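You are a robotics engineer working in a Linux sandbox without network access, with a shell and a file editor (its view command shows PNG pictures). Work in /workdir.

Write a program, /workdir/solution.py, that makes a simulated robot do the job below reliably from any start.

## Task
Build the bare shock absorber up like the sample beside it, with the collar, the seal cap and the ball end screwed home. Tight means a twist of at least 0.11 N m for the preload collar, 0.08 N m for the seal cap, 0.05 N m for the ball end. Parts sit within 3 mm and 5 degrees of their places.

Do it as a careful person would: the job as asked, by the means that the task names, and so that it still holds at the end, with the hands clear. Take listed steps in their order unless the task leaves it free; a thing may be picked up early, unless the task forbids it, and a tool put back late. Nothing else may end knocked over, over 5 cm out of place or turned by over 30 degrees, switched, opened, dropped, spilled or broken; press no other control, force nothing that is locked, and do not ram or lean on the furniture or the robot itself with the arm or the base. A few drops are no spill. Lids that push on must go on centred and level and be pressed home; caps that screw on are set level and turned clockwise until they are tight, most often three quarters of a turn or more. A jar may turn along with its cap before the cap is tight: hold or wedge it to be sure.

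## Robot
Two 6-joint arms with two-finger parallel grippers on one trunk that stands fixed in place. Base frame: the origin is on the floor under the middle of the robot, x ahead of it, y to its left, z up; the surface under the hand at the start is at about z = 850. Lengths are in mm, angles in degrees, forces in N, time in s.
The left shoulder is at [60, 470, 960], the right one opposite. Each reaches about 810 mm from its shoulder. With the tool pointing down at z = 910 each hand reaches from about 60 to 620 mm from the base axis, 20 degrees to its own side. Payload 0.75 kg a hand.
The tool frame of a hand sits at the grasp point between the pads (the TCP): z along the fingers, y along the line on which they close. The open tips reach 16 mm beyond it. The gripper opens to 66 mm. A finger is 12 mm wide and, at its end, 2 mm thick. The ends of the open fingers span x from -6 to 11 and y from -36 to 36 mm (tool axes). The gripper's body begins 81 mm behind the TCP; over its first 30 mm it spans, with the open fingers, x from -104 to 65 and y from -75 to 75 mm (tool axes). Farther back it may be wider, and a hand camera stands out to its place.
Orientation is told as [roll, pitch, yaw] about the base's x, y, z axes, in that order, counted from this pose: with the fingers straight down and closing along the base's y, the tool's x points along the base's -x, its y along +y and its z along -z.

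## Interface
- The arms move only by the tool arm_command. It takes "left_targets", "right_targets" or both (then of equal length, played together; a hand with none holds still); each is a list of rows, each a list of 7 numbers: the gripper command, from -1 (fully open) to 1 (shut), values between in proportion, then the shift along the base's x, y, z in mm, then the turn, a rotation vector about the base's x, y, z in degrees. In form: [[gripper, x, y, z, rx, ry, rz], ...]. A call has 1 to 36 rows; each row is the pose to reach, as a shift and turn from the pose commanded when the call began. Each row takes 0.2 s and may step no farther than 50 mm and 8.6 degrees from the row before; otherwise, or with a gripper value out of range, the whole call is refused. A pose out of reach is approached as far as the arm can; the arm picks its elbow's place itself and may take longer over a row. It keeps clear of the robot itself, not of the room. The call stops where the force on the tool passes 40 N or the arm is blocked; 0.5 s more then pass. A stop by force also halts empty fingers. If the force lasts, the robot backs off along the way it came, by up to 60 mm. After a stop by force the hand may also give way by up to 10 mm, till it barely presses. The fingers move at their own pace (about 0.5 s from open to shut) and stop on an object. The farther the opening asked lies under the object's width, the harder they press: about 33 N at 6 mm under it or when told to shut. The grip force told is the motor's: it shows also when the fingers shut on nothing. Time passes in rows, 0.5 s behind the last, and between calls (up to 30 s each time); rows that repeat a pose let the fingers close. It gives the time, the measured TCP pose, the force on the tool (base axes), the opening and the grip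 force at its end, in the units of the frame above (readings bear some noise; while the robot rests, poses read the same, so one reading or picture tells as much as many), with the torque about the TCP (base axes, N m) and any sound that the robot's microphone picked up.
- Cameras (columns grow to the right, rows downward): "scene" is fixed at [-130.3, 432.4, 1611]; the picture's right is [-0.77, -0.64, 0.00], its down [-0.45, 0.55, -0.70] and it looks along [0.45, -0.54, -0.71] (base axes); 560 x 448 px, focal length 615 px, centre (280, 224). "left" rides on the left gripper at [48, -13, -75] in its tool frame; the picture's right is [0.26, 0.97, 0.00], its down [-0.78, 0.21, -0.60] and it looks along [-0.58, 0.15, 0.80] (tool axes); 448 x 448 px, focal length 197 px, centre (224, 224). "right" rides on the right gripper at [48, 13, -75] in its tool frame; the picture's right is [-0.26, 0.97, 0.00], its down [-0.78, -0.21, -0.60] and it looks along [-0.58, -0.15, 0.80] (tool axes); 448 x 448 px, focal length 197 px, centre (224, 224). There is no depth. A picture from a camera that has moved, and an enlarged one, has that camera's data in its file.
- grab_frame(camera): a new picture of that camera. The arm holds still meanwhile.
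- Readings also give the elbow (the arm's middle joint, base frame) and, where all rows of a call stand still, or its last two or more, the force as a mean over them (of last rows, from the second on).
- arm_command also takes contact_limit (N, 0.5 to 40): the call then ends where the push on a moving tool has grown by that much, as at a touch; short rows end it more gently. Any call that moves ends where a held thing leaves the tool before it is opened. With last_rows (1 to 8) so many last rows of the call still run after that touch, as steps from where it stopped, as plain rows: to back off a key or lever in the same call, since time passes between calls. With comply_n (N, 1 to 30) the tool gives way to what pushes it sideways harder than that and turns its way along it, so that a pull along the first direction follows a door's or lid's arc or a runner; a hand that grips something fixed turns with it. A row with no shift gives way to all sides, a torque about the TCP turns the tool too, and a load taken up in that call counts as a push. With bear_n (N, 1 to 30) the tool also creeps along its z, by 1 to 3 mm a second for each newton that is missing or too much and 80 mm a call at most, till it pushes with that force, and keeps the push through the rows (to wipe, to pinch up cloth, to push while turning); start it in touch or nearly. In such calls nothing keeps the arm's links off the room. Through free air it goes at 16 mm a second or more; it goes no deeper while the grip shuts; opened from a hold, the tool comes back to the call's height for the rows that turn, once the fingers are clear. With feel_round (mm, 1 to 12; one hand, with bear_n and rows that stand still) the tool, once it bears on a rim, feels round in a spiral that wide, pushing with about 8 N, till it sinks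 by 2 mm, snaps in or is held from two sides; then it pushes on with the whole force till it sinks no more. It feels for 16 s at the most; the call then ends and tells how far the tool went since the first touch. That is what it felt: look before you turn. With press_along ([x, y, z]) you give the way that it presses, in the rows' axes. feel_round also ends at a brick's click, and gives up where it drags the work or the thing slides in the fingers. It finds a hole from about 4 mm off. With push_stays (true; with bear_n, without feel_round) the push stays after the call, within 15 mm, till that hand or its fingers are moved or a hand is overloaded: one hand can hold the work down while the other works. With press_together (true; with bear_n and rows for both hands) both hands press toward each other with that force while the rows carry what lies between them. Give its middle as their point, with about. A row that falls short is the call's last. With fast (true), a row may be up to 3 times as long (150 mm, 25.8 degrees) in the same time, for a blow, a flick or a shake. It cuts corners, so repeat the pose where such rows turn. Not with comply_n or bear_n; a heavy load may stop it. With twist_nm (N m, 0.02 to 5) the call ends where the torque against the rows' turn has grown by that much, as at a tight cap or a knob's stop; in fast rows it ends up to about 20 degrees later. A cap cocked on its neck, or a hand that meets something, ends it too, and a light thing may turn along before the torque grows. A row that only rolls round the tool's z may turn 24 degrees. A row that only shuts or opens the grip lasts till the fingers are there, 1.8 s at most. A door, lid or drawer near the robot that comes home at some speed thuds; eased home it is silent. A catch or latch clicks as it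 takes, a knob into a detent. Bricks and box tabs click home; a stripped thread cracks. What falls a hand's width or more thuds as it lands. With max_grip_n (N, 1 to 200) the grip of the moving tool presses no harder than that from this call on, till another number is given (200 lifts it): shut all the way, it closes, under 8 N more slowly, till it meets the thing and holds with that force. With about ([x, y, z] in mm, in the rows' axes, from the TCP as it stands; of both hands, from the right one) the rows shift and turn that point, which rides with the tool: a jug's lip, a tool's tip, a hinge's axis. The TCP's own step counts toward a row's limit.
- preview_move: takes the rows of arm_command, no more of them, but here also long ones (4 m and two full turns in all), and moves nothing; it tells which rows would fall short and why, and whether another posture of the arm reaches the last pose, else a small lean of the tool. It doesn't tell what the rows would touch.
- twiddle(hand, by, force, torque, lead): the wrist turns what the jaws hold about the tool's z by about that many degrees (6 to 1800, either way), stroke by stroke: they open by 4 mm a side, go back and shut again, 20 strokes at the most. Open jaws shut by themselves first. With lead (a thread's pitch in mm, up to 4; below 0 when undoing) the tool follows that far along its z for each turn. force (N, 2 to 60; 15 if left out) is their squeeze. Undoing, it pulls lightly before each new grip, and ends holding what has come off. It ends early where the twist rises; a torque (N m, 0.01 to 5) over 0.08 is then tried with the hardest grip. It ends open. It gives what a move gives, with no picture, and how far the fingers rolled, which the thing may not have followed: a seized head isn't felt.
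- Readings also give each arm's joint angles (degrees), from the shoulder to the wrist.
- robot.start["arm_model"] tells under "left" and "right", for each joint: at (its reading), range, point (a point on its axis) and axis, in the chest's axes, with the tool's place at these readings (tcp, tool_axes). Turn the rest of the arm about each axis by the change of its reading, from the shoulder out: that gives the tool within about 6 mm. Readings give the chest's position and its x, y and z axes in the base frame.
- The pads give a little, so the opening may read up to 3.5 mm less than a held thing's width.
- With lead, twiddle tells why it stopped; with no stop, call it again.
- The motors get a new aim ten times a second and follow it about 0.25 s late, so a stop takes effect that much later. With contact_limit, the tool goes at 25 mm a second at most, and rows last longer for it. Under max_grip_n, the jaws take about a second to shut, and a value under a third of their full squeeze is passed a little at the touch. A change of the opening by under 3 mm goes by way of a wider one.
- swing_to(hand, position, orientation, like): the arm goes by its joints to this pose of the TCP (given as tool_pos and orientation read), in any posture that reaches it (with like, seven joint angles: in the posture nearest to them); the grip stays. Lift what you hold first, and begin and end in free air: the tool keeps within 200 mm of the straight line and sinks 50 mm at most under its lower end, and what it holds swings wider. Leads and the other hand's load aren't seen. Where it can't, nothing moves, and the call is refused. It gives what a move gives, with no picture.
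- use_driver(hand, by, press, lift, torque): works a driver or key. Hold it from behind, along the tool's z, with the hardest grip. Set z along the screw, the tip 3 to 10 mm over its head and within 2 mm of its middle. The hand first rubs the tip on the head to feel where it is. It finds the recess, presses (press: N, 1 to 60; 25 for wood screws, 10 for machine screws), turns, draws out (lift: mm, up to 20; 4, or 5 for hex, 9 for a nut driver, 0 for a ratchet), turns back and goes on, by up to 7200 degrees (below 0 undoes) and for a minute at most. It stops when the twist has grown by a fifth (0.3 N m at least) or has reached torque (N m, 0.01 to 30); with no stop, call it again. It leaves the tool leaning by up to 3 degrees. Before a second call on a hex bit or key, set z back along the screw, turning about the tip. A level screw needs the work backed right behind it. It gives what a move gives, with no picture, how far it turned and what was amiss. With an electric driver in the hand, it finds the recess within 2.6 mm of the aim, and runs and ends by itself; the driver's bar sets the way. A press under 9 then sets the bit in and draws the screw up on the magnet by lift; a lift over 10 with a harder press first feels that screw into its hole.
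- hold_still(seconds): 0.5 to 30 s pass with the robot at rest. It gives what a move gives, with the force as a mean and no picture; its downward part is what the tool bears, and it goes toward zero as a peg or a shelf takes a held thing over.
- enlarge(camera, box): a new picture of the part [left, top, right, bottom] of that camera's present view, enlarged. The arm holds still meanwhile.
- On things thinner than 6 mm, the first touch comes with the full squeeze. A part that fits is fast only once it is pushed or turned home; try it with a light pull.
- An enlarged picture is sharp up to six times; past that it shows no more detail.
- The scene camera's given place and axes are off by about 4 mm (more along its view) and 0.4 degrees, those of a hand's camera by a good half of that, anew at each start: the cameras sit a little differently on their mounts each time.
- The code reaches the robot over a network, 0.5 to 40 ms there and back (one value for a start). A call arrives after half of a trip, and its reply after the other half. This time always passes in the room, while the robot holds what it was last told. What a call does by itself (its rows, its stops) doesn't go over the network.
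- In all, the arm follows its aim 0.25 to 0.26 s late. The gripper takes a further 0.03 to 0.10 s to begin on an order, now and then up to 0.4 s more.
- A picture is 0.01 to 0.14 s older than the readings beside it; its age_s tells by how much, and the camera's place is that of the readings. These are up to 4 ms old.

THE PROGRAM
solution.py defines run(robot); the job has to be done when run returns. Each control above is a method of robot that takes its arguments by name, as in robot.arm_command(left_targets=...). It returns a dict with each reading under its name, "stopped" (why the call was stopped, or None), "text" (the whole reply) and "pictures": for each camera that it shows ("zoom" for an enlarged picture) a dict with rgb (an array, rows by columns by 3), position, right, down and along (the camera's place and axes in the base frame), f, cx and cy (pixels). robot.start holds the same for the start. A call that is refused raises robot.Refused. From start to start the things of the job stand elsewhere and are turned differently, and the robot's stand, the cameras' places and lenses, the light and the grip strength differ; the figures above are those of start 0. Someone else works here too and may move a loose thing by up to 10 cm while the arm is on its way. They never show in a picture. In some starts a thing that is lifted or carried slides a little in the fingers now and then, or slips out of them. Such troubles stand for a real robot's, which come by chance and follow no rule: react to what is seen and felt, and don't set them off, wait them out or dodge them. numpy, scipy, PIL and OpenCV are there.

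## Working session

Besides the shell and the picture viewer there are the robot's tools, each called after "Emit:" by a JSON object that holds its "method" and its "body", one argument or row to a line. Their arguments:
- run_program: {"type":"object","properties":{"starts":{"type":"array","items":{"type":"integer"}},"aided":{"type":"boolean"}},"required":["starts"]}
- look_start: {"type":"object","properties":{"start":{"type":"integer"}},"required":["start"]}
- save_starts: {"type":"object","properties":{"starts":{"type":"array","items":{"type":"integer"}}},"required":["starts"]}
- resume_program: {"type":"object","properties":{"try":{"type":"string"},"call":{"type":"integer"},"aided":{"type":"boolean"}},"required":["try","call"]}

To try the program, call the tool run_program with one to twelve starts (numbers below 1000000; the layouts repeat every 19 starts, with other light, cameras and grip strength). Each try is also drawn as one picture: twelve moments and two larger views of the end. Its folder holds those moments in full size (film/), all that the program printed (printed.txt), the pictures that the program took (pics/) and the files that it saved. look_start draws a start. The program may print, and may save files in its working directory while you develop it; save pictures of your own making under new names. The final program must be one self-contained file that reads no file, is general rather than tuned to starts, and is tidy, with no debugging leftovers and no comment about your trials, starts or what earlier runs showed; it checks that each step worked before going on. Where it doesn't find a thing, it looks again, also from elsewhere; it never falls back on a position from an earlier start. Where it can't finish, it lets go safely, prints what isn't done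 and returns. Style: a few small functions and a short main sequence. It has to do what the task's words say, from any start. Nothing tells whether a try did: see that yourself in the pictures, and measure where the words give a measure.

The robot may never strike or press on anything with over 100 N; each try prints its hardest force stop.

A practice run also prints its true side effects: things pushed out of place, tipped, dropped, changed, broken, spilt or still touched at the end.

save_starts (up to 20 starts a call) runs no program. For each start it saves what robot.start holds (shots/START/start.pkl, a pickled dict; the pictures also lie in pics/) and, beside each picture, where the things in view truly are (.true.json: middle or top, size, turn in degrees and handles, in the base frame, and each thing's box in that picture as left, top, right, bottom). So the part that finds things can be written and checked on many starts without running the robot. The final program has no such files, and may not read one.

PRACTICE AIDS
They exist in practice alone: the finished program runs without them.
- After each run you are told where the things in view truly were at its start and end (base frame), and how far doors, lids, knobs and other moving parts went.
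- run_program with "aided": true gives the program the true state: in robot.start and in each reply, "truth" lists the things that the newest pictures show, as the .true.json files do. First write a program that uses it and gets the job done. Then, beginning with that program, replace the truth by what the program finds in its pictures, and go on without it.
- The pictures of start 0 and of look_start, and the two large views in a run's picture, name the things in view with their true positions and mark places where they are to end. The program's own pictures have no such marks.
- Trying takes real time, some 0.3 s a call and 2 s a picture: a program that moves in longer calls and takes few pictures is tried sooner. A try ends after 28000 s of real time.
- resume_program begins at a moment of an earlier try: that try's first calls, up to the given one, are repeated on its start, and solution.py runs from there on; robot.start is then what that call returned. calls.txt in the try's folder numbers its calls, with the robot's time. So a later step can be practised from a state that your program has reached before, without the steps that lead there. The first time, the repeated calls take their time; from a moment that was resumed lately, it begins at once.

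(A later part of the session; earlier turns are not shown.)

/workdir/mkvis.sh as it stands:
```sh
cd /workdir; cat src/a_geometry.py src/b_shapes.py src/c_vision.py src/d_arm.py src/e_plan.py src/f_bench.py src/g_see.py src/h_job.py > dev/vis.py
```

```bash
cd /workdir; bash mkvis.sh; diff dev/vis.py solution_cand1.py; sed -n 1,420p dev/vis.py
```

```text
576,579c576,578
<             short = "out of reach" in self.reading["text"] or abs(self.command - self.angles()).max() > 20
<             if self.reading["stopped"] or short:   # the next rows then count from where the arm has got to
<                 self.command, self.sag = self.angles() + SAG / 2, SAG
<                 raise Trouble(self.reading["stopped"] or f"the {self.side} arm fell short of its aim")
---
>             if self.reading["stopped"] or abs(self.command - self.angles()).max() > 9:
>                 self.command, self.sag = self.angles(), SAG
>                 raise Trouble(self.reading["stopped"] or f"the {self.side} arm was held up")
"""Builds the bare shock absorber up like the sample beside it.

Lengths are in mm, angles in degrees; poses are 4 x 4 matrices. Things are
found by fitting edge models to the hand cameras' pictures, and every sighting
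of the stand also calibrates the arm that took the picture.
"""
from collections import Counter
from dataclasses import dataclass
from itertools import cycle, islice, product

import cv2
import numpy as np
from scipy.optimize import least_squares
from scipy.spatial.transform import Rotation

inv, norm = np.linalg.inv, np.linalg.norm
UP = np.array([0.0, 0.0, 1.0])
DOWNWARD = np.diag([-1.0, 1.0, -1.0])


class Trouble(Exception):
    """A step did not work."""


# ---------------------------------------------------------------- poses

def turn(vector):
    return Rotation.from_rotvec(vector, degrees=True).as_matrix()


def turn_vector(R):
    return Rotation.from_matrix(R).as_rotvec(degrees=True)


def pose(p=(0, 0, 0), R=np.eye(3)):
    T = np.eye(4)
    T[:3, :3], T[:3, 3] = R, p
    return T


def twist(x):
    return pose(x[:3], turn(x[3:]))


def untwist(T):
    return np.r_[T[:3, 3], turn_vector(T[:3, :3])]


def step_between(A, B):
    """Shift and turn from pose A to pose B, in the base's axes."""
    return np.r_[B[:3, 3] - A[:3, 3], turn_vector(B[:3, :3] @ A[:3, :3].T)]


def apply(T, X):
    return np.asarray(X, float) @ T[:3, :3].T + T[:3, 3]


def unit(v):
    return v / (norm(v, axis=-1, keepdims=True) + 1e-12)


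def about(point, R):
    return pose(point - R @ point, R)


def raised(T, height):
    return pose(height * UP) @ T


def uprighting(axis):
    """The least turn that makes this axis point up."""
    return Rotation.align_vectors([UP], [axis])[0].as_matrix()


def tilt_of(T):
    return np.degrees(np.arccos(np.clip(T[2, 2], -1, 1)))


def heading(way):
    return np.degrees(np.arctan2(way[1], way[0]))


def lies(P):
    return tilt_of(P) > 50


# ---------------------------------------------------------------- shapes
# A shape is a function from the eye's place to the edges seen from there,
# as rows of [point, tangent]. A profile is an outline as (radius, height).

def line(a, b, n):
    a, b = np.array(a, float), np.array(b, float)
    return np.hstack([a + (b - a) * np.linspace(0.06, 0.94, n)[:, None], np.tile(unit(b - a), (n, 1))])


def circle(r, z, n, x=0.0, y=0.0):
    c, s = np.cos(np.arange(n) * 2 * np.pi / n), np.sin(np.arange(n) * 2 * np.pi / n)
    return np.c_[x + r * c, y + r * s, np.full(n, z), -s, c, np.zeros(n)]


def flanks(low, high, n, eye, y=0.0):
    """The two outlines of an upright cone between two rims."""
    (r0, z0), (r1, z1), way = low, high, eye[:2] - [0, y]
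    half = np.arccos(np.clip((r0 + (r1 - r0) * (eye[2] - z0) / (z1 - z0)) / norm(way), -1, 1))
    sides = [np.array([np.cos(a), np.sin(a)]) for a in np.arctan2(way[1], way[0]) + np.array([half, -half])]
    return np.vstack([line([*(r0 * u + [0, y]), z0], [*(r1 * u + [0, y]), z1], n) for u in sides])


def placed(shape, T):
    """The shape, moved to the pose T."""
    def moved(eye):
        edges = shape(apply(inv(T), eye))
        return np.c_[apply(T, edges[:, :3]), edges[:, 3:] @ T[:3, :3].T]
    return moved


def in_column(X, profile, y=0.0):
    r, z = np.transpose(profile)
    return np.hypot(X[..., 0], X[..., 1] - y) + 0.12 < np.interp(X[..., 2], z, r, 0, 0)


def unhidden(edges, eye, solid, steps=np.r_[0.6:24:0.6, 24:170:2.0]):
    """The edges whose lines of sight are free of the solid at these distances towards the eye."""
    return edges[~solid(edges[:, None, :3] + unit(eye - edges[:, :3])[:, None] * steps[:, None]).any(1)]


TIPS = 18.1   # how far the fingertips reach along the tool's z


def finger_edges(width):
    edges = []
    for s in (-1, 1):
        y = s * width / 2
        edges += [line([8.15, y, TIPS], [-1.59, y, TIPS], 12), line([-1.59, y, TIPS], [-13.53, y + s * 3.33, -14], 20),
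                  line([8.15, y + s * 2.06, TIPS], [12.65, y + s * 11.6, -4], 20)]
    return np.vstack(edges)


def in_fingers(X, width):
    x, out, back = X[..., 0], abs(X[..., 1]) - width / 2, TIPS + 0.3 - X[..., 2]
    return ((back > 0) & (out > 0.1 * back - 0.2) & (out < 2.4 + 0.5 * back)
            & (x > -2 - 0.37 * back) & (x < np.minimum(8.4 + 0.22 * back, 26)))


SAMPLE_Y, SHAFT_TOP, BODY_TOP = 95.5, 134.4, 80.1
BARE = [(12.45, 0), (12.45, 33), (10.23, 34), (10.23, 78.55), (9.06, BODY_TOP), (5.6, 80.2), (5.6, 87.14),
        (2, 87.2), (2, 133), (1.2, SHAFT_TOP)]
SAMPLE = [(12.45, 0), (12.45, 34), (14.1, 34.1), (14.1, 50.6), (12.3, 50.7), (12.3, 117), (14.05, 117.03),
          (14.05, 124.2), (6, 124.3), (6, 138), (7.4, 145), (6, 152)]


class Stand:
    """The stand, with its origin on the table under the bare shock; the sample stands along y."""
    colour, spots = "red", circle(10, 122, 10, y=SAMPLE_Y)[:, :3]

    def __init__(self):
        self.mounted = []

    def solid(self, X):
        beside = abs(abs(X[..., 1] - SAMPLE_Y / 2) - SAMPLE_Y / 2)
        blocks = (X[..., 2] < 21.75) & (abs(X[..., 0]) < 17.4) & (beside < 21.4)
        parts = [in_column(X - part.seat * UP, part.profile) for part in self.mounted]
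        return np.any([blocks, in_column(X, BARE), in_column(X, SAMPLE, SAMPLE_Y), *parts], axis=0)

    def shape(self, eye):
        edges = [line([-27, y, 4.8], [27, y, 4.8], 20) for y in (-44.77, 140.28)]
        for s in (-1, 1):
            edges.append(line([s * 29.72, -41, 4.8], [s * 29.72, 136, 4.8], 60))
            for y in (-38.23, 133.74):
                edges += [circle(3.4, 4.8, 12, s * 23.13, y), circle(1.19, 5.9, 6, s * 23.13, y)]
            for y in (0, SAMPLE_Y):
                edges += [line([s * 17.59, y - 19, 21.75], [s * 17.59, y + 19, 21.75], 12),
                          line([-15, y + s * 21.62, 21.75], [15, y + s * 21.62, 21.75], 10)]
        edges += [flanks((12.45, 22), (12.45, 33), 4, eye, y) for y in (0, SAMPLE_Y)]
        edges += [circle(12.45, 32.93, 30), flanks((10.23, 48), (10.23, 78.5), 12, eye), circle(10.23, 78.55, 30),
                  circle(9.06, BODY_TOP, 30), circle(5.6, 87.14, 20), flanks((2.02, 88), (2.02, 124), 14, eye),
                  circle(1.22, SHAFT_TOP, 10), flanks((6, 124), (6, 134), 4, eye, SAMPLE_Y)]
        edges += [circle(14.06, z, 32, y=SAMPLE_Y) for z in (43.52, 117.03, 124.2)]
        return unhidden(np.vstack(edges), eye, self.solid)


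@dataclass(frozen=True)
class Part:
    """A round part, with its origin in the middle of its underside."""
    name: str
    colour: str
    profile: tuple
    bore: float         # radius of its hole
    rims: tuple         # edges that show, as (radius, height)
    seat: float         # height of its underside on the finished shock
    hold: float         # height on it at which the pads take it
    tight: float = 0.0  # twist that it is screwed to, in N m
    sure: float = 0.6   # likeness by which it is told from other things; less will do where the colour is rare
    spins, spin_doubt = (0,), 0.1   # turns about its axis in which it looks different

    @property
    def radius(self):
        return max(r for r, _ in self.profile)

    @property
    def height(self):
        return self.profile[-1][1]

    @property
    def spots(self):
        """Points within it, at which a picture shows its colour."""
        r = (self.bore + self.profile[-1][0]) / 2
        return np.vstack([circle(r, z, 13)[:, :3] for z in (0.5, self.height - 0.5)])

    @property
    def on_side(self):
        """Its pose when it lies along x with its middle over the origin."""
        return pose([-self.height / 2, 0, self.radius], turn([0, 90, 0]))

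    def footing(self, P):
        """The level frame under it when it has the pose P; x runs along it if it lies on its side."""
        if not lies(P):
            return pose(P[:3, 3])
        return pose(apply(P, self.height / 2 * UP) - self.radius * UP, turn(heading(P[:3, 2]) * UP))

    def fits(self, width):
        """Whether fingers that have stopped at this width can have it between them."""
        return -5 < width - 2 * self.radius < 2

    def solid(self, X):
        return in_column(X, self.profile) & (np.hypot(X[..., 0], X[..., 1]) > self.bore + 0.1)

    def shape(self, eye):
        edges = [circle(r, z, int(14 + 3 * r)) for r, z in self.rims]
        edges += [flanks(a, b, 4, eye) for a, b in zip(self.profile, self.profile[1:]) if b[1] - a[1] > 3]
        return unhidden(np.vstack(edges), eye, self.solid, np.r_[0.6:30:0.6])


class Spring(Part):
    spins, spin_doubt = range(0, 360, 45), 20

    def wire(self, turns):
        z = np.interp(turns, [0, 0.9, 8.1, 9], [0.77, 2.47, 62.7, 64.4])
        return np.c_[11.68 * np.cos(2 * np.pi * turns), 11.68 * np.sin(2 * np.pi * turns), z]

    @property
    def spots(self):
        return self.wire(np.linspace(0, 9, 32))

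    def shape(self, eye):
        turns = np.linspace(0, 8.99, 220)
        X = self.wire(turns)
        along = unit(self.wire(turns + 0.002) - X)
        aside = 0.77 * unit(np.cross(along, eye - X))
        return np.vstack([np.c_[X + aside, along], np.c_[X - aside, along]])


class BallEnd(Part):
    spins, spin_doubt = range(0, 180, 20), 10

    @property
    def spots(self):
        return np.vstack([circle(2.5, z, 4)[:, :3] for z in (3, 10, 25)])

    def solid(self, X):
        eye = (np.hypot(X[..., 0], X[..., 2] - 20.7) < 6.6) & (abs(X[..., 1]) < 2.95)
        return eye | in_column(X, self.profile[:2])

    def shape(self, eye):
        def disc(eye):
            return np.vstack([circle(6.7, -3.03, 64), circle(6.7, 3.03, 64), flanks((6.7, -3.03), (6.7, 3.03), 10, eye)])
        top = placed(disc, pose(20.7 * UP, turn([90, 0, 0])))(eye)
        edges = [circle(5.97, 0, 64), flanks(*self.profile[:2], 12, eye), top[top[:, 2] > 18]]
        return unhidden(np.vstack(edges), eye, self.solid, np.r_[-28:28:0.5])   # it is black: only its outline shows


def ring(outer, bore, height):
    return ((outer, 0), (outer, height)), bore, tuple((r, z) for r in (outer, bore) for z in (0, height))


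COLLAR = Part("preload collar", "purple", *ring(14.5, 10.75, 8.9), 34.2, 5.3, 0.11, sure=0.45)
SPACER = Part("spacer ring", "grey", *ring(14.09, 10.74, 7.3), 43.3, 5.0)
CAP = Part("seal cap", "silver", ((9.7, 0), (9.7, 8.6), (9.07, 9), (9.07, 10.83), (8.6, 11.47)), 2.3,
           ((7.5, 0), (9.7, 0), (9.07, 10.83), (8.6, 11.47), (2.68, 11.47)), 80.5, 5.5, 0.08, sure=0.55)
BUMP = Part("bump stop", "green", ((7.09, 0), (7.2, 6.2), (5.09, 10.7)), 2.3,
            ((2.7, 0), (7.09, 0), (7.2, 6.2), (5.09, 10.7), (2.68, 10.7), (2.38, 10.35)), 92.0, 7.2, sure=0.5)
SPRING = Spring("shock spring", "blue", ((12.45, 0), (12.45, 65.2)), 10.9, (), 51.0, 48.0, sure=0.5)
CUP = Part("spring cup", "red", ((10.4, 0), (10.4, 4.9), (13.97, 5), (13.97, 12.1)), 2.3,
           ((13.97, 5), (13.97, 12), (2.45, 12.2)), 112.0, 7.0)
BALL = BallEnd("ball end", "black", ((5.97, 0), (5.97, 12), (6.7, 21), (4, 27.4)), 2.1, (), 124.4, 7.0, 0.05)
PARTS = (COLLAR, SPACER, CAP, BUMP, SPRING, CUP, BALL)


# ---------------------------------------------------------------- finding shapes in pictures
# T is the pose of a shape in the camera's frame; a doubt is a twist in the shape's frame.

def camera_pose(pic):
    return pose(pic["position"], turn(turn_vector(np.c_[pic["right"], pic["down"], pic["along"]])))


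def project(pic, X):
    return X[..., :2] / np.maximum(X[..., 2:], 1.0) * pic["f"] + [pic["cx"], pic["cy"]]


def pixels(pic, X):
    """Rows and columns of these points in a map that has a border of one pixel round the picture."""
    uv = np.clip(project(pic, X) + 1, 0, np.array(pic["rgb"].shape[1::-1]) + 1).astype(int)
    return uv[..., 1], uv[..., 0]


def enlarged(robot, camera, X, margin):
    """A new picture that just shows the points X (camera frame)."""
    whole = robot.start["pictures"][camera]
    uv, full = project(whole, X), np.array(whole["rgb"].shape[1::-1])
    low, high = np.clip(uv.min(0) - margin, 0, full), np.clip(uv.max(0) + margin, 0, full)
    size = int(np.clip((high - low).max(), 75, full.min()))
    left, top = (int(a) for a in np.clip((low + high - size) / 2, 0, full - size))
    if size > 420:
        return robot.grab_frame(camera=camera)["pictures"][camera]
    return robot.enlarge(camera=camera, box=[left, top, left + size, top + size])["pictures"]["zoom"]


def smooth(pic):
    if "smooth" not in pic:
        pic["smooth"] = cv2.GaussianBlur(pic["rgb"].astype(np.float32), (0, 0), 0.8)
    return pic["smooth"]


def colour_map(pic, colour):
    if colour not in pic:
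        r, g, b = np.log(smooth(pic) + 12).transpose(2, 0, 1)
        red, blue, light = r - g, b - g, r - np.percentile(r, 75)
        pale = (abs(red) < 0.33) & (abs(blue + 0.1) < 0.27)
        bluer = (b - r > -0.6) & (b - r > cv2.blur(b - r, (15, 15)) + 0.15)   # thin wire blends with its ground
        masks = {"purple": (red > 0.15) & (blue > 0.1), "red": (red > 0.38) & (abs(blue + 0.1) < 0.3),
                 "green": (red < -0.05) & (blue < 0.1), "blue": ((red < 0.1) & (blue > 0.05) | bluer) & (light < -0.3),
                 "silver": pale & (light > -0.5), "grey": pale & (light > -0.9),
                 "black": (light < -0.6) & (blue < 0.15) & (red > -0.15), "wood": (red > 0.08) & (blue < -0.27)}
        pic[colour] = np.pad(masks[colour], 1)
    return pic[colour]


def colour_share(pic, thing, T, shifts=np.zeros(3)):
    """The share of the thing's spots that have its colour, for each of these shifts (camera frame)."""
    return colour_map(pic, thing.colour)[pixels(pic, apply(T, thing.spots) + shifts[..., None, :])].mean(-1)


def in_picture(pic, T, edges):
    """The edge points that show in the picture, their pixels, and the edges' normals there."""
    X = apply(T, edges[:, :3])
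    uv = project(pic, X)
    along = unit(project(pic, apply(T, edges[:, :3] + 0.1 * edges[:, 3:])) - uv)
    shown = ((uv > 3) & (uv < np.array(pic["rgb"].shape[1::-1]) - 3)).all(1)
    if "hides" in pic:
        shown &= ~pic["hides"](X)
    return edges[shown, :3], uv[shown], along[shown][:, ::-1] * [-1, 1]


def edge_cost(pic, X, normals, near):
    """From 0 to 1, how far the points X (camera frame) lie from edges that have these normals."""
    if "distances" not in pic:
        gx, gy = cv2.Sobel(smooth(pic), -1, 1, 0), cv2.Sobel(smooth(pic), -1, 0, 1)
        edge = cv2.Canny(gx.astype(np.int16), gy.astype(np.int16), 30, 60, L2gradient=True) > 0
        angle = 0.5 * np.arctan2(2 * (gx * gy).sum(2), (gx * gx - gy * gy).sum(2))
        masks = [~edge | (abs(np.sin(angle - k * np.pi / 12)) > 0.3) for k in range(12)]
        maps = [cv2.distanceTransform(np.uint8(mask), cv2.DIST_L2, 3) for mask in masks]
        pic["distances"] = np.pad(maps, ((0, 0), (1, 1), (1, 1)), constant_values=99)
    bins = np.round(np.arctan2(normals[..., 1], normals[..., 0]) / np.pi * 12).astype(int) % 12
    return np.minimum(pic["distances"][(bins, *pixels(pic, X))] / near, 1).mean(-1)


def likeness(pic, shape, T):
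    """From 0 to 1, how well the shape's edges lie on those of the picture."""
    edges = shape(inv(T)[:3, 3])
    X, _, normals = in_picture(pic, T, edges)
    if len(X) < 10:
        return 0.0
    return (1 - edge_cost(pic, apply(T, X), normals, max(2.5, pic["f"] / T[2, 3]))) * min(1, len(X) / len(edges) / 0.7)


def likely_poses(pic, camera, thing, rests, places, near):
    """The places at which the thing, lying in one of these ways, fits best: as (cost, pose), best first."""
    view, found = inv(camera), []
    for rest in rests:
        left = places[colour_share(pic, thing, view @ rest, places @ view[:3, :3].T) > 0.35]
        while len(left):   # a patch at a time, as the shape changes with the direction of view
            close = norm(left - left[0], axis=1) < 50
            patch, left = left[close], left[~close]
            T = view @ pose(patch.mean(0)) @ rest
            edges = thing.shape(inv(T)[:3, 3])
            X, _, normals = (a[::max(1, len(a) // 60)] for a in in_picture(pic, T, edges))
            if len(X) > min(50, 0.5 * len(edges)):
                shifts = (patch - patch.mean(0)) @ view[:3, :3].T
                costs = edge_cost(pic, apply(T, X) + shifts[:, None], normals, near)
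                costs += 0.3 * (1 - np.minimum(colour_share(pic, thing, T, shifts) / 0.7, 1))
                found.append((costs.min(), pose(patch[costs.argmin()]) @ rest))
    return sorted(found, key=lambda item: item[0])


def search_pose(pic, shape, T, doubt):
    """Coarse search round T by evolving a crowd of guesses. Gives the cost and the pose."""
    X, _, normals = (a[::max(1, len(a) // 130)] for a in in_picture(pic, T, shape(inv(T)[:3, 3])))
    if len(X) < 10:
        return 1.0, T
    middle, rng = T @ pose(X.mean(0)), np.random.default_rng(0)
    guesses = rng.normal(size=(8000, 6)) * doubt
    for heat in 0.82 ** np.arange(14):
        moved = apply(middle, (X - X.mean(0)) @ turn(guesses[:, 3:]).transpose(0, 2, 1) + guesses[:, None, :3])
        near = max(2.0, 0.3 * max(doubt[:3]) * heat * pic["f"] / middle[2, 3])
        cost = edge_cost(pic, moved, normals, near) + 0.003 * ((guesses / doubt) ** 2).sum(1)
        best = np.argsort(cost)[:60]
        a, b, c = guesses[rng.choice(best, (3, 1000))]
        noise = rng.normal(size=a.shape) * doubt * heat * [0.1, 0.1, 0.15, 0.2, 0.2, 0.2]
        guesses = np.vstack([guesses[best], a + 0.4 * (b - c) + noise])
    return cost.min(), middle @ twist(guesses[0]) @ pose(-X.mean(0))


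def nearest_edges(pic, uv, normals, reach):
    """Offset along each normal to the best edge nearby, and that edge's strength."""
    s = np.arange(-reach - 1, reach + 1.01, 0.5)
    P, aside = uv[:, None] + s[:, None] * normals[:, None] - 0.5, normals[:, None, ::-1] * [-1, 1]
    profile = np.mean([cv2.remap(smooth(pic), (P + k * aside).astype(np.float32), None, cv2.INTER_CUBIC,
                                 borderMode=cv2.BORDER_REPLICATE) for k in (-1.5, 0, 1.5)], axis=0)
    slope = norm(profile[:, 2:] - profile[:, :-2], axis=2)
    a, b, c, s = slope[:, :-2], slope[:, 1:-1], slope[:, 2:], s[2:-2]
```

```bash
cd /workdir; sed -n 420,800p dev/vis.py
```

```text
    a, b, c, s = slope[:, :-2], slope[:, 1:-1], slope[:, 2:], s[2:-2]
    score = np.sqrt(b) * (b >= a) * (b >= c) * np.exp(-(s / reach) ** 2)
    k = np.arange(len(uv)), score.argmax(1)
    return s[k[1]] + 0.25 * (a - c)[k] / np.minimum((a - 2 * b + c)[k], -1e-6), b[k] * (score[k] > 0)


def fit_edges(pic, shape, T, expected, doubt):
    """Refines T. Gives the share of the edges that were found, the pose and its information matrix."""
    prior = np.diag(1 / np.square(doubt))
    for reach in (1.5, 1, 0.7, 0.5, 0.4, 0.35, 0.35):
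        edges = shape(inv(T)[:3, 3])
        X, uv, normals = in_picture(pic, T, edges)
        if len(X) < 10:
            return 0.0, T, prior
        C = apply(T, X)
        reach = max(1.8, reach * pic["f"] / np.median(C[:, 2]))
        offsets, strength = nearest_edges(pic, uv, normals, reach)
        slopes = (np.c_[normals, -(normals * C[:, :2]).sum(1) / C[:, 2]] * pic["f"] / C[:, 2:]) @ T[:3, :3]
        A, r = (a[strength > 3] / (0.3 * reach) for a in (np.c_[slopes, np.radians(np.cross(X, slopes))], offsets))
        x, pull = np.zeros(6), prior @ untwist(inv(T) @ expected)
        for _ in range(6):
            weighted = A.T * 0.3 / (1 + (r - A @ x) ** 2) ** 2
            x = np.linalg.solve(weighted @ A + prior, weighted @ r + pull)
        T = T @ twist(x)
    return (abs(r - A @ x) < 1.1).sum() / max(len(X), 0.7 * len(edges)), T, weighted @ A


def locate(pic, shape, guesses, doubt):
    """The best fit near any of the guesses, as fit_edges gives it."""
    doubt = np.array(doubt, float)
    coarse = sorted(((*search_pose(pic, shape, T, doubt), T) for T in guesses), key=lambda item: item[0])
    return max((fit_edges(pic, shape, T, guess, doubt) for _, T, guess in coarse[:3]), key=lambda fit: fit[0])


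# ---------------------------------------------------------------- an arm

JOINTS = [0, 1, 3, 4, 5, 6]
FRICTION = np.array([0.2, 0.55, 0.55, 0.08, 0.1, 0.4])   # how far each joint trails its command
SAG = np.array([0, -0.8, -0.7, 0, 0, 0])                 # how far it has to lead, to bear the arm's weight
CALIBRATION_DOUBT = np.array([1.5, 0.6, 0.8, 3, 1.5, 2, 15, 15, 3, 0.5, 0.5, 0.5, 0.25, 0.25, 0.25])
MODEL_NOISE = np.diag(np.square([0.6, 0.6, 0.6, 0.1, 0.1, 0.1]))
STIFFNESS = 75.0   # of shoulder and elbow, in N mm for each square degree
FULL_WIDTH = 66.0
REACH = 595.0   # from shoulder to wrist, with the elbow still bent


class Arm:
    """One arm with its hand and camera. Poses are true poses: readings corrected by the calibration."""

    def __init__(self, robot, side):
        self.robot, self.side, self.reading = robot, side, robot.start
        model = robot.start["arm_model"][side]
        chest = pose(robot.start["chest position"], np.transpose(robot.start["chest axes"]))
        self.zero, self.limits = np.array(model["at"])[JOINTS], np.array(model["range"])[JOINTS]
        self.limits[4, 0] = 16   # with the wrist straight, its joints cannot follow a path
        self.points = apply(chest, model["point"])[JOINTS]
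        self.axes = unit(np.array(model["axis"]) @ chest[:3, :3].T)[JOINTS]
        self.first = chest @ pose(model["tcp"], turn(turn_vector(np.transpose(model["tool_axes"]))))
        self.shoulder, self.wrist = self.points[1], apply(inv(self.first), self.points[4])
        self.mount = inv(self.first) @ camera_pose(robot.start["pictures"][side])
        self.calibration = np.zeros(15)   # joint offsets, shift of the base, twist of the camera
        self.fix = np.eye(4)              # what the last sighting showed beyond the calibration
        self.sightings = []
        self.command = self.inverse(pose(self.read("tool_pos") + 6 * UP, DOWNWARD), self.angles())[0]
        self.sag = self.command - self.angles()
        self.opening, self.parked = FULL_WIDTH, False
        self.held = None
        self.grip, self.spin = np.eye(4), np.eye(4)   # the held part's pose in the tool's frame is their product

    # kinematics

    def forward(self, q):
        """The tool's pose at joint angles q, and its change with them."""
        T, axes, points = np.eye(4), [], []
        for axis, point, R in zip(self.axes, self.points, turn(self.axes * (q - self.zero)[:, None])):
            axes.append(T[:3, :3] @ axis)
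            points.append(apply(T, point))
            T = T @ about(point, R)
        T = T @ self.first
        return T, np.c_[np.radians(np.cross(axes, T[:3, 3] - points)), axes].T

    def inverse(self, T, q):
        """Joint angles near q for the uncorrected pose T, and by how much they miss it."""
        for _ in range(40):
            now, J = self.forward(q)
            miss = step_between(now, T)
            if norm(miss) < 0.01:
                break
            step = np.linalg.solve(J.T @ J + 1e-3 * np.eye(6), J.T @ miss)
            q = q + step * min(1, 25 / abs(step).max())
            q[2] = max(q[2], 14)
        return q, norm(miss)

    def uncorrected(self, T):
        return pose(-self.calibration[6:9]) @ inv(self.fix) @ T

    def slack(self, T):
        """How much farther than to the pose T the arm could stretch."""
        return REACH - norm(apply(self.uncorrected(T), self.wrist) - self.shoulder)

    def angles_for(self, T, near=None, spare=0):
        """The joint readings at which the tool truly has the pose T, or None if it is out of reach."""
        if self.slack(T) < spare - 3:
            return None
        offsets, T = self.calibration[:6], self.uncorrected(T)
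        if near is None:
            way, first = T[:2, 3] - self.shoulder[:2], self.first[:2, 3] - self.shoulder[:2]
            near = np.array([self.zero[0] + (heading(way) - heading(first)) * self.axes[0, 2], 15, 80, 0, 85, 0])
            roll = untwist(inv(self.forward(near)[0]) @ T)[5] * np.sign(self.axes[5] @ self.first[:3, 2])
            near[5] = np.clip(roll, -170, 170)
        q, miss = self.inverse(T, near + offsets)
        q = q - offsets
        inside = (q > self.limits[:, 0] + 3 + spare).all() and (q < self.limits[:, 1] - 3 - spare).all()
        return q if miss < 0.3 and inside else None

    def read(self, name):
        return np.array(self.reading[f"{self.side}_{name}"])

    def angles(self):
        """The joint angles, made finer by the reading of the tool's place."""
        q = self.read("joint angles")[JOINTS]
        T, J = self.forward(q)
        return q + J[:3].T @ np.linalg.solve(J[:3] @ J[:3].T + np.eye(3), self.read("tool_pos") - T[:3, 3])

    def calibrated(self, q, calibration):
        return pose(calibration[6:9]) @ self.forward(q + calibration[:6])[0]

    def pose_at(self, q):
        return self.fix @ self.calibrated(q, self.calibration)

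    def tool(self):
        return self.pose_at(self.angles())

    def lens(self):
        return twist(self.calibration[9:]) @ self.mount

    def tips(self):
        return apply(self.tool(), [0, 0, TIPS])

    def camera(self):
        return self.tool() @ self.lens()

    # motion

    def send(self, commands, turn_limit=8.0, **options):
        """Commands these joint angles in turn, in rows that are short enough."""
        rows, last = [], self.command
        for q in commands:
            step = step_between(self.forward(last)[0], self.forward(q)[0])
            n = int(max(norm(step[:3]) / 46, norm(step[3:]) / turn_limit, abs(q - last).max() / 23)) + 1
            rows, last = rows + [last + (q - last) * (k + 1) / n for k in range(n)], q
        for piece in np.array_split(rows + rows[-1:], len(rows) // 36 + 1):
            origin, gripper = self.forward(self.command)[0], 1 - 2 * self.opening / FULL_WIDTH
            targets = [[gripper, *step_between(origin, self.forward(q)[0])] for q in piece]
            self.reading = self.robot.arm_command(**{f"{self.side}_targets": targets}, **options)
            self.command = piece[-1]
            short = "out of reach" in self.reading["text"] or abs(self.command - self.angles()).max() > 20
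            if self.reading["stopped"] or short:   # the next rows then count from where the arm has got to
                self.command, self.sag = self.angles() + SAG / 2, SAG
                raise Trouble(self.reading["stopped"] or f"the {self.side} arm fell short of its aim")

    def play(self, path, touching=False):
        """Goes through these joint angles, each joint's command leading by its sag and friction."""
        before, commands = self.angles(), []
        lag = np.clip(self.command - self.sag - before, -FRICTION, FRICTION) * [0.5, 0.5, 0.5, 1, 1, 0.5]
        for a, b in zip([before, *path], path):
            lag = np.where(abs(b - a) > 0.02, np.sign(b - a) * FRICTION, lag)
            commands.append(b + self.sag + lag)
        self.send(commands)
        if not touching:
            lag = self.command - self.sag - self.angles()
            self.sag = self.sag + lag - np.clip(lag, -FRICTION, FRICTION)

    def path_to(self, goal, pace, q0):
        """Joint angles along a straight line from q0 to the pose, pace mm apart."""
        T0, q1 = self.pose_at(q0), self.angles_for(goal)
        if q1 is None:
            raise Trouble(f"the {self.side} arm does not reach {goal[:3, 3].round()}")
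        way = goal[:3, 3] - T0[:3, 3]
        turning = max(norm(step_between(T0, goal)[3:]), abs((q1 - q0)[5]) - abs((q1 - q0)[0]))
        n, path = int(max(norm(way) / pace, turning / 6)) + 1, []
        for t in np.arange(1, n + 1) / n:
            t = t - 0.25 * np.sin(2 * np.pi * t) / (2 * np.pi)
            near = q0 + t * (q1 - q0)
            q = self.angles_for(pose(T0[:3, 3] + t * way, self.pose_at(near)[:3, :3]), near, spare=-5)
            path.append(near if q is None else q)
        return path

    def move(self, *goals, pace=35, touching=False):
        """Goes straight from pose to pose."""
        path = [self.angles()]
        for goal in goals:
            path += self.path_to(goal, pace, path[-1]) + [self.angles_for(goal)] * (goal is not goals[-1])
        self.play(path[1:], touching)

    def nudge(self, shift, lever, least):
        """Shifts the point at lever (tool frame) with the wrist, which is finest, or up and down with the elbow too."""
        q = self.angles()
        T, J = self.forward(q + self.calibration[:6])
        J = (J[:3] + np.radians(np.cross(J[3:].T, T[:3, :3] @ lever)).T)[:len(shift), 5 - len(shift):5]
        change = np.linalg.lstsq(J, shift, rcond=0.08)[0]
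        q[5 - len(shift):5] += change * (abs(change) * norm(J, axis=0) > least)
        self.play([q])

    def settle(self, goal, within=0.55, height_within=1.2, lever=(0, 0, TIPS), tries=25):
        """Comes to rest with the point at lever where it is in the goal."""
        for k in range(tries):
            miss = apply(goal, lever) - apply(self.tool(), lever)
            if k < 3 and (norm(miss) > 3.5 or norm(step_between(self.tool(), goal)[3:]) > 1.5):
                self.move(goal)
            elif abs(miss[2]) > height_within:
                self.nudge(miss, lever, 0)
            elif norm(miss[:2]) > within:
                self.nudge(miss[:2], lever, 0.6 * within)
            else:
                break

    def come_down(self, goal):
        """Aims from just over the goal, then sinks to it without pushing long on what it may touch there."""
        self.move(raised(goal, 7), pace=12)
        self.settle(raised(goal, 6), 1.2, 2.5)
        self.settle(goal, 2.0, 1.0, tries=4)

    def roll(self, by, step=23.0):
        """Turns the hand about its own axis, anticlockwise from above."""
        self.send([self.command + [0, 0, 0, 0, 0, np.sign(self.axes[5, 2]) * by]], step)

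    def press(self, force):
        """Leans down on what the hand touches, by about this force beyond the joints' friction."""
        q, down = self.angles(), -self.forward(self.angles())[1][2]
        lead = np.sign(down) * FRICTION + force * down / STIFFNESS
        self.send([np.where([0, 1, 1, 0, 0, 0], q + self.sag + lead, self.command)])

    def twist(self):
        """The torque with which the wrist turns the hand clockwise, friction included."""
        return -self.read("wrist_torque") @ self.tool()[:3, 2]

    def set_opening(self, opening, **options):
        self.opening = float(np.clip(opening, 0, FULL_WIDTH))
        rows = [[1 - 2 * self.opening / FULL_WIDTH, 0, 0, 0, 0, 0, 0]] * 2
        self.reading = self.robot.arm_command(**{f"{self.side}_targets": rows}, **options)
        return float(self.read("width"))

    # sight

    def look(self, points, margin=6, past_load=False):
        """A picture enlarged to show these points. It knows what the hand, and its load, hide in it."""
        lens, width, load, grip = self.lens(), self.read("width"), past_load and self.held, self.grip

        def hides(X):
            rays = apply(lens, unit(X)[:, None] * np.arange(30, 170, 1.0)[:, None])
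            hidden = in_fingers(rays, width)
            if load:
                hidden |= in_column(apply(inv(grip), rays), [(load.radius + 1.5, z) for z in (-1, load.height + 1)])
            return hidden.any(1)
        return dict(enlarged(self.robot, self.side, apply(inv(self.camera()), points), margin), hides=hides)

    def find_fingers(self):
        """Finds from the fingertips how the camera really sits on the hand."""
        edges = finger_edges(self.read("width"))
        pic = enlarged(self.robot, self.side, apply(inv(self.mount), edges[:, :3]), 12)
        share, T, _ = locate(pic, lambda eye: edges, [inv(self.mount)], (2.5, 2.5, 2.5, 0.05, 0.05, 0.05))
        if share < 0.6:
            raise Trouble(f"the {self.side} camera does not show the fingertips")
        self.mount = inv(T)

    def calibrate(self, anchor, seen, information):
        """Takes in that the pose anchor was seen at seen in the camera's frame."""
        noise = inv(information + 1e-3 * np.eye(6))
        self.sightings.append((self.angles(), seen, np.linalg.cholesky(inv(noise + MODEL_NOISE)).T))

        def miss(x, q, seen):
            return untwist(inv(anchor) @ self.calibrated(q, x) @ twist(x[9:]) @ self.mount @ seen)

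        def misses(x):
            return np.r_[np.ravel([weight @ miss(x, q, seen) for q, seen, weight in self.sightings]), x / CALIBRATION_DOUBT]
        self.calibration = least_squares(misses, self.calibration, loss="soft_l1", f_scale=2, max_nfev=8).x
        rest = MODEL_NOISE @ inv(MODEL_NOISE + noise) @ miss(self.calibration, self.angles(), seen)
        self.fix = anchor @ inv(twist(rest)) @ inv(anchor)


# ---------------------------------------------------------------- planning grasps

TABLE = 850.0
CARRY_HEIGHT = 172.0   # over the table: clear of the sample
ARM_FOOT = 90.0        # radius of the column under a shoulder
HAND_BOXES = np.array([[-35, 0, -112, 35, 76, -77], [30, 0, -105, 68, 28, -60], [-115, 0, -160, -30, 28, -90],
                       [-35, 0, -220, 35, 35, -110]], float)
FINGER_BOXES = np.array([[-6, 0, 8, 12, 8, TIPS], [-11, 0, -7, 17, 15, 8], [-17, 0, -27, 23, 25, -7],
                         [-26, 0, -77, 26, 30, -27]], float)


def hand_boxes(opening):
    """One half of the hand, as low and high corners in the tool's frame."""
    return np.vstack([HAND_BOXES, FINGER_BOXES + np.array([0, 1, 0] * 2) * opening / 2])


def corners(boxes):
    return np.array([[b[i], s * b[4], b[k]] for b in boxes for i in (0, 3) for s in (-1, 1) for k in (2, 5)])


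def clearance(T, opening, balls):
    """How far the hand stays from obstacles that are given as rows of [centre, radius]."""
    X, boxes = apply(inv(T), balls[:, :3])[:, None], hand_boxes(opening)
    X[..., 1] = abs(X[..., 1])
    outside = np.maximum(boxes[:, :3] - X, X - boxes[:, 3:])
    return (norm(np.maximum(outside, 0), axis=2) + np.minimum(outside.max(2), 0) - balls[:, 3:]).min()


def column_balls(P, profile):
    r, z = np.transpose(profile)
    heights = np.linspace(min(r[0], z[-1]) / 2, z[-1] - min(r[-1], z[-1]) / 2, int(z[-1] / 6) + 1)
    return np.c_[apply(P, heights[:, None] * UP), np.interp(heights, z, r)]


def stand_balls(S):
    rim = [line([s * 27, -45, 2], [s * 27, 140, 2], 24) for s in (-1, 1)]
    rim += [line([-30, y, 2], [30, y, 2], 8) for y in (-42, 137)]
    rim += [line([s * 15, y - 22, 19], [s * 15, y + 22, 19], 6) for s in (-1, 1) for y in (0, SAMPLE_Y)]
    X = apply(S, np.vstack(rim)[:, :3])
    return np.vstack([np.c_[X, np.full(len(X), 3.0)], column_balls(S @ pose([0, SAMPLE_Y, 0]), SAMPLE)])


def lowest_tip(T, width=0):
    return apply(T, [[x, s * width / 2, TIPS] for x in (-1.6, 8.2) for s in (-1, 1)])[:, 2].min()


def grip_for(hold, lean, off_axis=2.5):
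    """A part's footing in the tool's frame, when it is taken at this height by a hand that leans by so much."""
    R = turn([0, -lean, 0]) @ DOWNWARD
    T = pose(hold * UP - R @ [off_axis, 0, TIPS - 3], R)
    return inv(raised(T, max(0, min(hold - 3, 3.2) - lowest_tip(T))))


def overhang(arm):
    """How much higher the held part has to be let go, for the fingertips to stay over what it will rest on."""
    return max(0, 1 - lowest_tip(inv(arm.grip), arm.read("width")))


def holding(P, yaw, grip):
    """The tool's pose when a part that is held with this grip is at P, turned about its axis by yaw."""
    return P @ pose(R=turn(yaw * UP)) @ inv(grip)


def within_reach(arm, T, pivot=(0, 0, TIPS)):
    """T, leaning outwards about the pivot (tool frame) as little as the arm needs."""
    point = apply(T, pivot)
    axis = unit(np.cross(point - arm.shoulder, UP))
    for lean in range(0, 50, 2):
        leaning = about(point, turn(lean * axis)) @ T
        if arm.slack(leaning) > 0:
            break
    return leaning


def aloft(arm, T):
    """T raised until the fingers and what they hold are over everything, and straightened if the wrist needs it."""
    for share in np.linspace(0, 1, 11):
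        high = about(apply(T, [0, 0, TIPS]), turn(share * turn_vector(uprighting(-T[:3, 2])))) @ T
        lowest = min(apply(high, [0, 0, TIPS])[2], (high @ arm.grip)[2, 3] if arm.held else np.inf)
        high = within_reach(arm, raised(high, max(0, TABLE + CARRY_HEIGHT - lowest)))
        if arm.angles_for(high) is not None:
            break
    return high


def bearing(arm, point):
    return heading(point - arm.shoulder)


def lookout(arm, target, height, swing=0):
    """A pose in which the fingers point at the target from this far."""
    T = pose(target + (height + TIPS) * UP, turn((bearing(arm, target) / 2 + swing) * UP) @ DOWNWARD)
    return within_reach(arm, T, (0, 0, height + TIPS))


def strain(arm, T, opening, room, least=4.0):
    """How awkward the pose is in the room, which is (obstacles, far end of the free bench)."""
    balls, far = room
    twisted = np.degrees(np.arccos(unit(T[:2, 0]) @ unit(arm.shoulder[:2] - apply(T, arm.wrist)[:2])))
    if arm.slack(T) < 2 or twisted > 162:
```

```bash
cd /workdir; sed -n 800,1130p dev/vis.py
```

```text
    if arm.slack(T) < 2 or twisted > 162:
        return np.inf
    X = apply(T, corners(hand_boxes(opening)))
    gap = min(clearance(T, opening, balls), X[:8 * len(HAND_BOXES), 2].min() - TABLE,
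              norm((X - arm.shoulder)[:, :2], axis=1).min() - ARM_FOOT)
    if gap < least:
        return np.inf
    return max(0, 20 - gap) ** 2 / 40 + max(0, X[:, 0].max() - far) ** 2 / 150 + (twisted / 120) ** 2


def best_yaw(arm, places, grip, opening, room, yaws=range(-180, 180, 10)):
    """The cost and yaw of the easiest way to hold a part at each of these places."""
    options = [(sum(strain(arm, holding(P, yaw, grip), opening, room) for P in places) / len(places), yaw)
               for yaw in yaws]
    for cost, yaw in sorted(options):
        if cost < np.inf and all(arm.angles_for(holding(P, yaw, grip), spare=3) is not None for P in places):
            return cost, yaw
    return np.inf, 0


# ---------------------------------------------------------------- the bench

TILES = [(10, y, 0) for y in (-60, 150, -260, 330)] + [   # places to look at from the stand, and the hand's swing
    (x, y, swing) for x, swing in ((-70, 40), (100, -40)) for y in (40, -140, 220, -320, 400)]


class Bench:
    """What is known of the bench: where the stand and the loose parts are, and what is mounted."""

    def __init__(self, robot):
        self.robot = robot
        self.arms = [Arm(robot, "left"), Arm(robot, "right")]
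        self.stand, self.model, self.loose = None, Stand(), {}
        self.tiles = cycle(TILES)
        self.lost = set()   # parts that have gone missing, and may have fallen over
        self.far = 0.0   # the bench is known to be free up to this x
        self.tried = Counter()   # grasps by part, arm and lean

    def nearest_arm(self, point):
        return min(self.arms, key=lambda arm: norm(arm.shoulder - point) + 60 * (not arm.sightings))

    def room(self, part, mounting=False):
        """The obstacles to the hand while it takes this part from the table, or mounts it."""
        balls = [stand_balls(self.stand)] + [column_balls(P, p.profile) for p, P in self.loose.items() if p is not part]
        if mounting:   # the shaft goes between the fingers, up to the palm
            balls.append(column_balls(self.stand, BARE)[-8:] - [0, 0, 0, 9])
        else:
            balls.append(column_balls(self.stand, BARE))
            balls += [column_balls(raised(self.stand, p.seat), p.profile) for p in self.model.mounted]
        return np.vstack(balls), self.far

    def travel(self, arm, T):
        """Brings the hand over T by way of the carrying height, with the other arm out of the way."""
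        for other in self.arms:
            if other is not arm and not other.parked:
                self.park(other)
        arm.parked = False
        arm.move(aloft(arm, arm.tool()), aloft(arm, T))

    def park(self, arm):
        arm.move(aloft(arm, arm.tool()), pose(arm.shoulder + [220, 0, 200], DOWNWARD))
        arm.parked = True


# ---------------------------------------------------------------- finding the stand and the parts

STAND_BOX = [[-32, -47, 0], [32, -47, 0], [-32, 142, 0], [32, 142, 0], [0, 0, 140], [0, SAMPLE_Y, 150]]


def grid(centre, half_x, half_y, step):
    return centre + np.mgrid[-half_x:half_x:step, -half_y:half_y:step, 0:1].reshape(3, -1).T


def spun(angles):
    return [pose(R=turn(angle * UP)) for angle in angles]


def level(T, z):
    return pose([T[0, 3], T[1, 3], z], uprighting(T[:3, 2]) @ T[:3, :3])


def cameras_on_table(bench):
    """Names one camera after the other that may show the stand, and takes it there."""
    for arm in bench.arms:
        bench.park(arm)
    yield "scene"
    for share in (0.2, 0.6):
        for arm in bench.arms:
            bench.travel(arm, lookout(arm, np.array([340, share * arm.shoulder[1], TABLE]), 280))
            yield arm.side


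def find_stand(bench):
    places = grid(np.array([400, 0, TABLE]), 250, 500, 2.5)
    for name in cameras_on_table(bench):
        pic = bench.robot.grab_frame(camera=name)["pictures"][name]
        camera = camera_pose(pic)
        for _, S in likely_poses(pic, camera, bench.model, spun(range(0, 360, 5)), places, 3.0)[:4]:
            close_up = enlarged(bench.robot, name, apply(inv(camera) @ S, STAND_BOX), 12)
            share, T, _ = locate(close_up, bench.model.shape, [inv(camera) @ S], (5, 5, 2, 0.7, 0.7, 3))
            if share > 0.5:
                bench.stand = level(camera @ T, TABLE)
                return
    raise Trouble("no camera shows the stand")


def see_stand(bench, arm):
    """Looks at the stand, and corrects the arm's calibration by it. Tells whether it showed."""
    top, pic = pose(SHAFT_TOP * UP), arm.look(apply(bench.stand, STAND_BOX), 12, past_load=True)
    guess = inv(arm.camera()) @ bench.stand @ top
    for doubt in (4, 10, 18, 28)[0 if arm.sightings else 2:]:
        share, T, information = locate(pic, placed(bench.model.shape, inv(top)), [guess], [doubt] * 3 + [doubt / 5] * 3)
        if share > 0.5:
            arm.calibrate(bench.stand @ top, T, information)
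            return True
    return False


def sight_stand(bench, arm):
    """Calibrates the arm by the stand; from farther back, if the hand hides too much of it."""
    if not see_stand(bench, arm):
        here = arm.tool()
        arm.move(aloft(arm, here @ pose([-60, 0, 0])))
        if not see_stand(bench, arm):
            raise Trouble(f"the {arm.side} camera does not show the stand")
        arm.move(aloft(arm, here))


def prepare(bench, arm):
    """Calibrates an arm before its first use."""
    for y, height, swing in ((50, 250, 0), (0, CARRY_HEIGHT, -50), (60, CARRY_HEIGHT, 60))[len(arm.sightings):]:
        bench.travel(arm, lookout(arm, apply(bench.stand, [-15, y, 0]), height, swing))
        if not arm.sightings:
            arm.find_fingers()
        sight_stand(bench, arm)


def see_part(arm, part, P, doubt, shape=None, ways=(np.eye(4),), sure=0.5, colour=0.0):
    """The share of its edges, and the pose near P, in which a close look shows the part; else 0 and None."""
    outline = np.vstack([circle(part.radius + 2 * doubt[0], z, 8) for z in (-doubt[2], part.height + doubt[2])])
    pic, camera, shape = arm.look(apply(P, outline[:, :3])), arm.camera(), shape or part.shape
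    share, T, _ = locate(pic, shape, [inv(camera) @ P @ way for way in ways], doubt)
    if likeness(pic, shape, T) > sure and colour_share(pic, part, T) >= colour:
        return share, camera @ T
    return 0, None


def recognise(arm, part, P):
    """The pose near P in which the part, and nothing else, is seen from afar; or None."""
    doubt, ways = (2, 2, 0.4, 0.2, 0.2, part.spin_doubt), spun(part.spins[::2])
    if lies(P):
        doubt, flip = (2, 2, 2, 6, 6, part.spin_doubt), about(part.height / 2 * UP, turn([180, 0, 0]))
        ways += [flip @ way for way in ways]
    return see_part(arm, part, P, doubt, ways=ways, sure=part.sure, colour=0.44)[1]


def see_below(arm, part, P):
    """Measures, from close by, where the part is under the hand."""
    doubt = (2.5, 2.5, 3, 4, 4) if lies(P) else (3, 3, 1.5, 0.2, 0.2)
    share, P = see_part(arm, part, P, (*doubt, part.spin_doubt), ways=spun(part.spins[::2]))
    if not share:
        raise Trouble(f"the {part.name} does not show under the hand")
    return P if lies(P) else level(P, P[2, 3])


def see_held(arm):
    """Measures how the part sits between the fingers."""
    part, P = arm.held, arm.tool() @ arm.grip
    shape = placed(part.shape, arm.spin)
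    fits = [see_part(arm, part, P, (1.5, 0.7, 1.5, 2, 2, part.spin_doubt / 4), shape),
            see_part(arm, part, P, (5, 1.5, 7, 15, 22, part.spin_doubt), shape, spun(part.spins))]
    share, P = fits[int(fits[1][0] > fits[0][0] + 0.1)]
    if not share:
        raise Trouble(f"the {part.name} does not show between the fingers")
    grip = inv(arm.tool()) @ P
    slide = inv(arm.grip) @ grip
    spin = pose(R=turn(untwist(slide)[5] * UP))
    arm.grip, arm.spin = grip @ inv(spin), spin @ arm.spin
    if tilt_of(slide) > 6:
        raise Trouble(f"the {part.name} has tilted between the fingers")


def in_the_open(pic, camera, part, P):
    """Whether the picture shows the table all round the part."""
    around = circle(np.hypot(part.radius, part.height / 2) + 5, part.radius, 40)[:, :3]
    return colour_map(pic, "wood")[pixels(pic, apply(inv(camera) @ part.footing(P), around))].mean() > 0.76


def find_in(bench, arm, pic, part, places):
    """The pose in which the picture shows the part at one of these places, or None."""
    camera, standing = arm.camera(), spun(part.spins)
    lying = [yaw @ part.on_side @ spin for yaw in spun(range(0, 360, 10)) for spin in standing[::4]]
    for rests in (standing, lying) if part in bench.lost else (standing,):
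        likely = (P for cost, P in likely_poses(pic, camera, part, rests, places, 2.5)
                  if cost < 0.6 and (rests is standing or in_the_open(pic, camera, part, P)))
        for guess in islice(likely, 2):
            if (P := recognise(arm, part, guess)) is not None:
                return P if lies(P) else level(P, TABLE)
    return None


def scan(bench, arm, centre, parts):
    """Looks for these parts on the table round the centre. Notes, and gives, those that it finds."""
    pic, places = arm.look(centre + circle(120, 0, 8)[:, :3]), grid(centre, 170, 170, 1.0)
    x, y, _ = apply(inv(bench.stand), places).T
    places, found = places[(abs(x) > 32) | (abs(y - SAMPLE_Y / 2) > 95)], []
    for part in parts:
        if (P := find_in(bench, arm, pic, part, places)) is not None:
            bench.loose[part] = P
            found.append(part)
            if part not in bench.lost:
                bench.far = max(bench.far, P[0, 3] + 25)
    return found


def search(bench, parts):
    """Looks over the table, from one place after the other, until these parts are found."""
    for _ in TILES:
        missing = [part for part in parts if part not in bench.loose]
        if not missing:
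            return
        x, y, swing = next(bench.tiles)
        centre = apply(bench.stand, [x, y, 0])
        arm = bench.nearest_arm(centre)
        prepare(bench, arm)
        bench.travel(arm, lookout(arm, centre, 255, swing))
        scan(bench, arm, centre, missing)


def view_shock(bench):
    """Takes a hand to where it has a good view of the shock. Gives its arm."""
    arm = bench.nearest_arm(bench.stand[:3, 3])
    prepare(bench, arm)
    bench.travel(arm, lookout(arm, apply(bench.stand, [-60, 0, 0]), CARRY_HEIGHT))
    arm.set_opening(FULL_WIDTH)
    sight_stand(bench, arm)
    return arm


def gap_to_seat(bench, part):
    """How far over its seat the part sits on the shock, or None if it is not there."""
    arm, P = view_shock(bench), raised(bench.stand, part.seat + (1.5 if part.tight else 0))

    def shape(eye):
        return unhidden(part.shape(eye), eye, lambda X: bench.model.solid(X + (P[2, 3] - TABLE) * UP))
    share, seen = see_part(arm, part, P, (0.2, 0.2, 2, 0.5, 0.5, part.spin_doubt), shape, spun(part.spins))
    gap = seen[2, 3] - TABLE - part.seat if share else -np.inf
    return gap if gap > -2 else None   # what fits lower down is the part under it


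def see_caught(bench, part):
    """The pose in which the part hangs askew, high on the shock, or None."""
    arm, places = view_shock(bench), apply(bench.stand, np.mgrid[-6:7, -6:7, part.seat + 6:SHAFT_TOP].reshape(3, -1).T)
    askew = [pose(R=turn(tilt * way)) for tilt in (6, 22) for way in circle(1, 0, 8)[:, :3]]
    for _, guess in likely_poses(arm.look(places, 25), arm.camera(), part, askew, places, 2.5)[:2]:
        share, P = see_part(arm, part, guess, (2, 2, 3, 8, 8, part.spin_doubt), ways=spun(part.spins), colour=0.44)
        if share:
            return P
    return None


# ---------------------------------------------------------------- taking parts and putting them on

LEANS = (0, 8, -8, 16, -16, 24, -24, 32, -32)
THREAD = 3.0         # how far a screwed part goes down its thread
SQUEEZE = 21.0       # with which the pads slip at some twice the twist that is needed
STROKE_OPENING = 40.0
WRIST_FRICTION, TWIST_NOISE = 0.09, 0.03   # in the reading of the twist, in N m
LOWEST_GRIP = 37.4   # with a part lower than this, the palm of the upright hand would meet the shaft


def gate_for(part):
    """The height at which the part has to be well aimed on its way down."""
    return {COLLAR: BODY_TOP + 2.5, SPACER: BODY_TOP + 2.5, SPRING: BUMP.seat + 2.5}.get(part, SHAFT_TOP + 2.5)


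def landing(part):
    """The height at which the part comes to rest on the shock before it is screwed."""
    return part.seat + (THREAD if part.tight else 0)


def mounting_yaw(bench, arm, part, grip):
    places = [raised(bench.stand, z) for z in (gate_for(part) + 2, max(part.seat, LOWEST_GRIP))]
    return best_yaw(arm, places, grip, 2 * part.radius + 9, bench.room(part, mounting=True))


def upright_grasps(bench, arm, part):
    """Ways to take a standing part, as (cost, hand, frame, direct). The poses are those, on the part's footing, of
    the hand and of the frame by which it is set down; direct tells that the part is mounted from this grasp."""
    footing, room = part.footing(bench.loose[part]), bench.room(part)
    for lean in LEANS:
        grip = grip_for(part.hold, lean)
        cost, yaw = best_yaw(arm, [footing], grip, 2 * part.radius + 16, room)
        if cost < np.inf:
            cost, frame = cost + (lean / 8) ** 2, pose(R=turn(yaw * UP))
            yield cost + mounting_yaw(bench, arm, part, grip)[0], frame @ inv(grip), frame, True
            yield cost + 14, frame @ inv(grip), frame, False


def righting_grasps(bench, arm, part):
    """The same for a lying part. It is set down as nearly upright as the table allows, and tips onto its foot."""
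    footing, room = part.footing(bench.loose[part]), bench.room(part)
    toppling = heading([part.height, 2 * part.radius])
    for lean, yaw in product(range(-40, 49, 8), (0, 180)):
        grip = grip_for(part.radius, lean)
        cost = best_yaw(arm, [footing], grip, 2 * part.radius + 16, room, [yaw])[0] + (lean / 8) ** 2
        for tilt in range(0, 91, 5) if cost < np.inf else ():
            hand, frame = holding(np.eye(4), yaw, grip), part.on_side @ about([part.radius, 0, 0], turn([0, -tilt, 0]))
            if apply(inv(frame) @ hand, corners(HAND_BOXES))[:, 2].min() > 15:
                yield cost + 100 * (tilt / toppling) ** 2, hand, frame, False


def choose_grasp(bench, part, arms):
    """The easiest grasp of the part that has not let the hand down, as (arm, hand, frame, direct)."""
    grasps, options = righting_grasps if lies(bench.loose[part]) else upright_grasps, []
    for arm in arms:
        for cost, hand, *rest in grasps(bench, arm, part):
            cost += 3 * (not arm.sightings) + 20 * (bench.tried[part, arm, hand[2, 0].round(2)] // 2)
            options.append((cost, arm, hand, *rest))
    if not options:
        del bench.loose[part]
        raise Trouble(f"no hand gets at the {part.name}")
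    return min(options, key=lambda option: option[0])[1:]


def approach(bench, part):
    """Brings a hand over the part, and follows if the part has been moved. Gives the grasp."""
    for swing, back in ((0, 25), (50, 60), (-50, 0), (0, 70), (30, 25)):
        before = {p: p.footing(P)[:3, 3] for p, P in bench.loose.items()}
        arm = choose_grasp(bench, part, bench.arms)[0]
        prepare(bench, arm)
```

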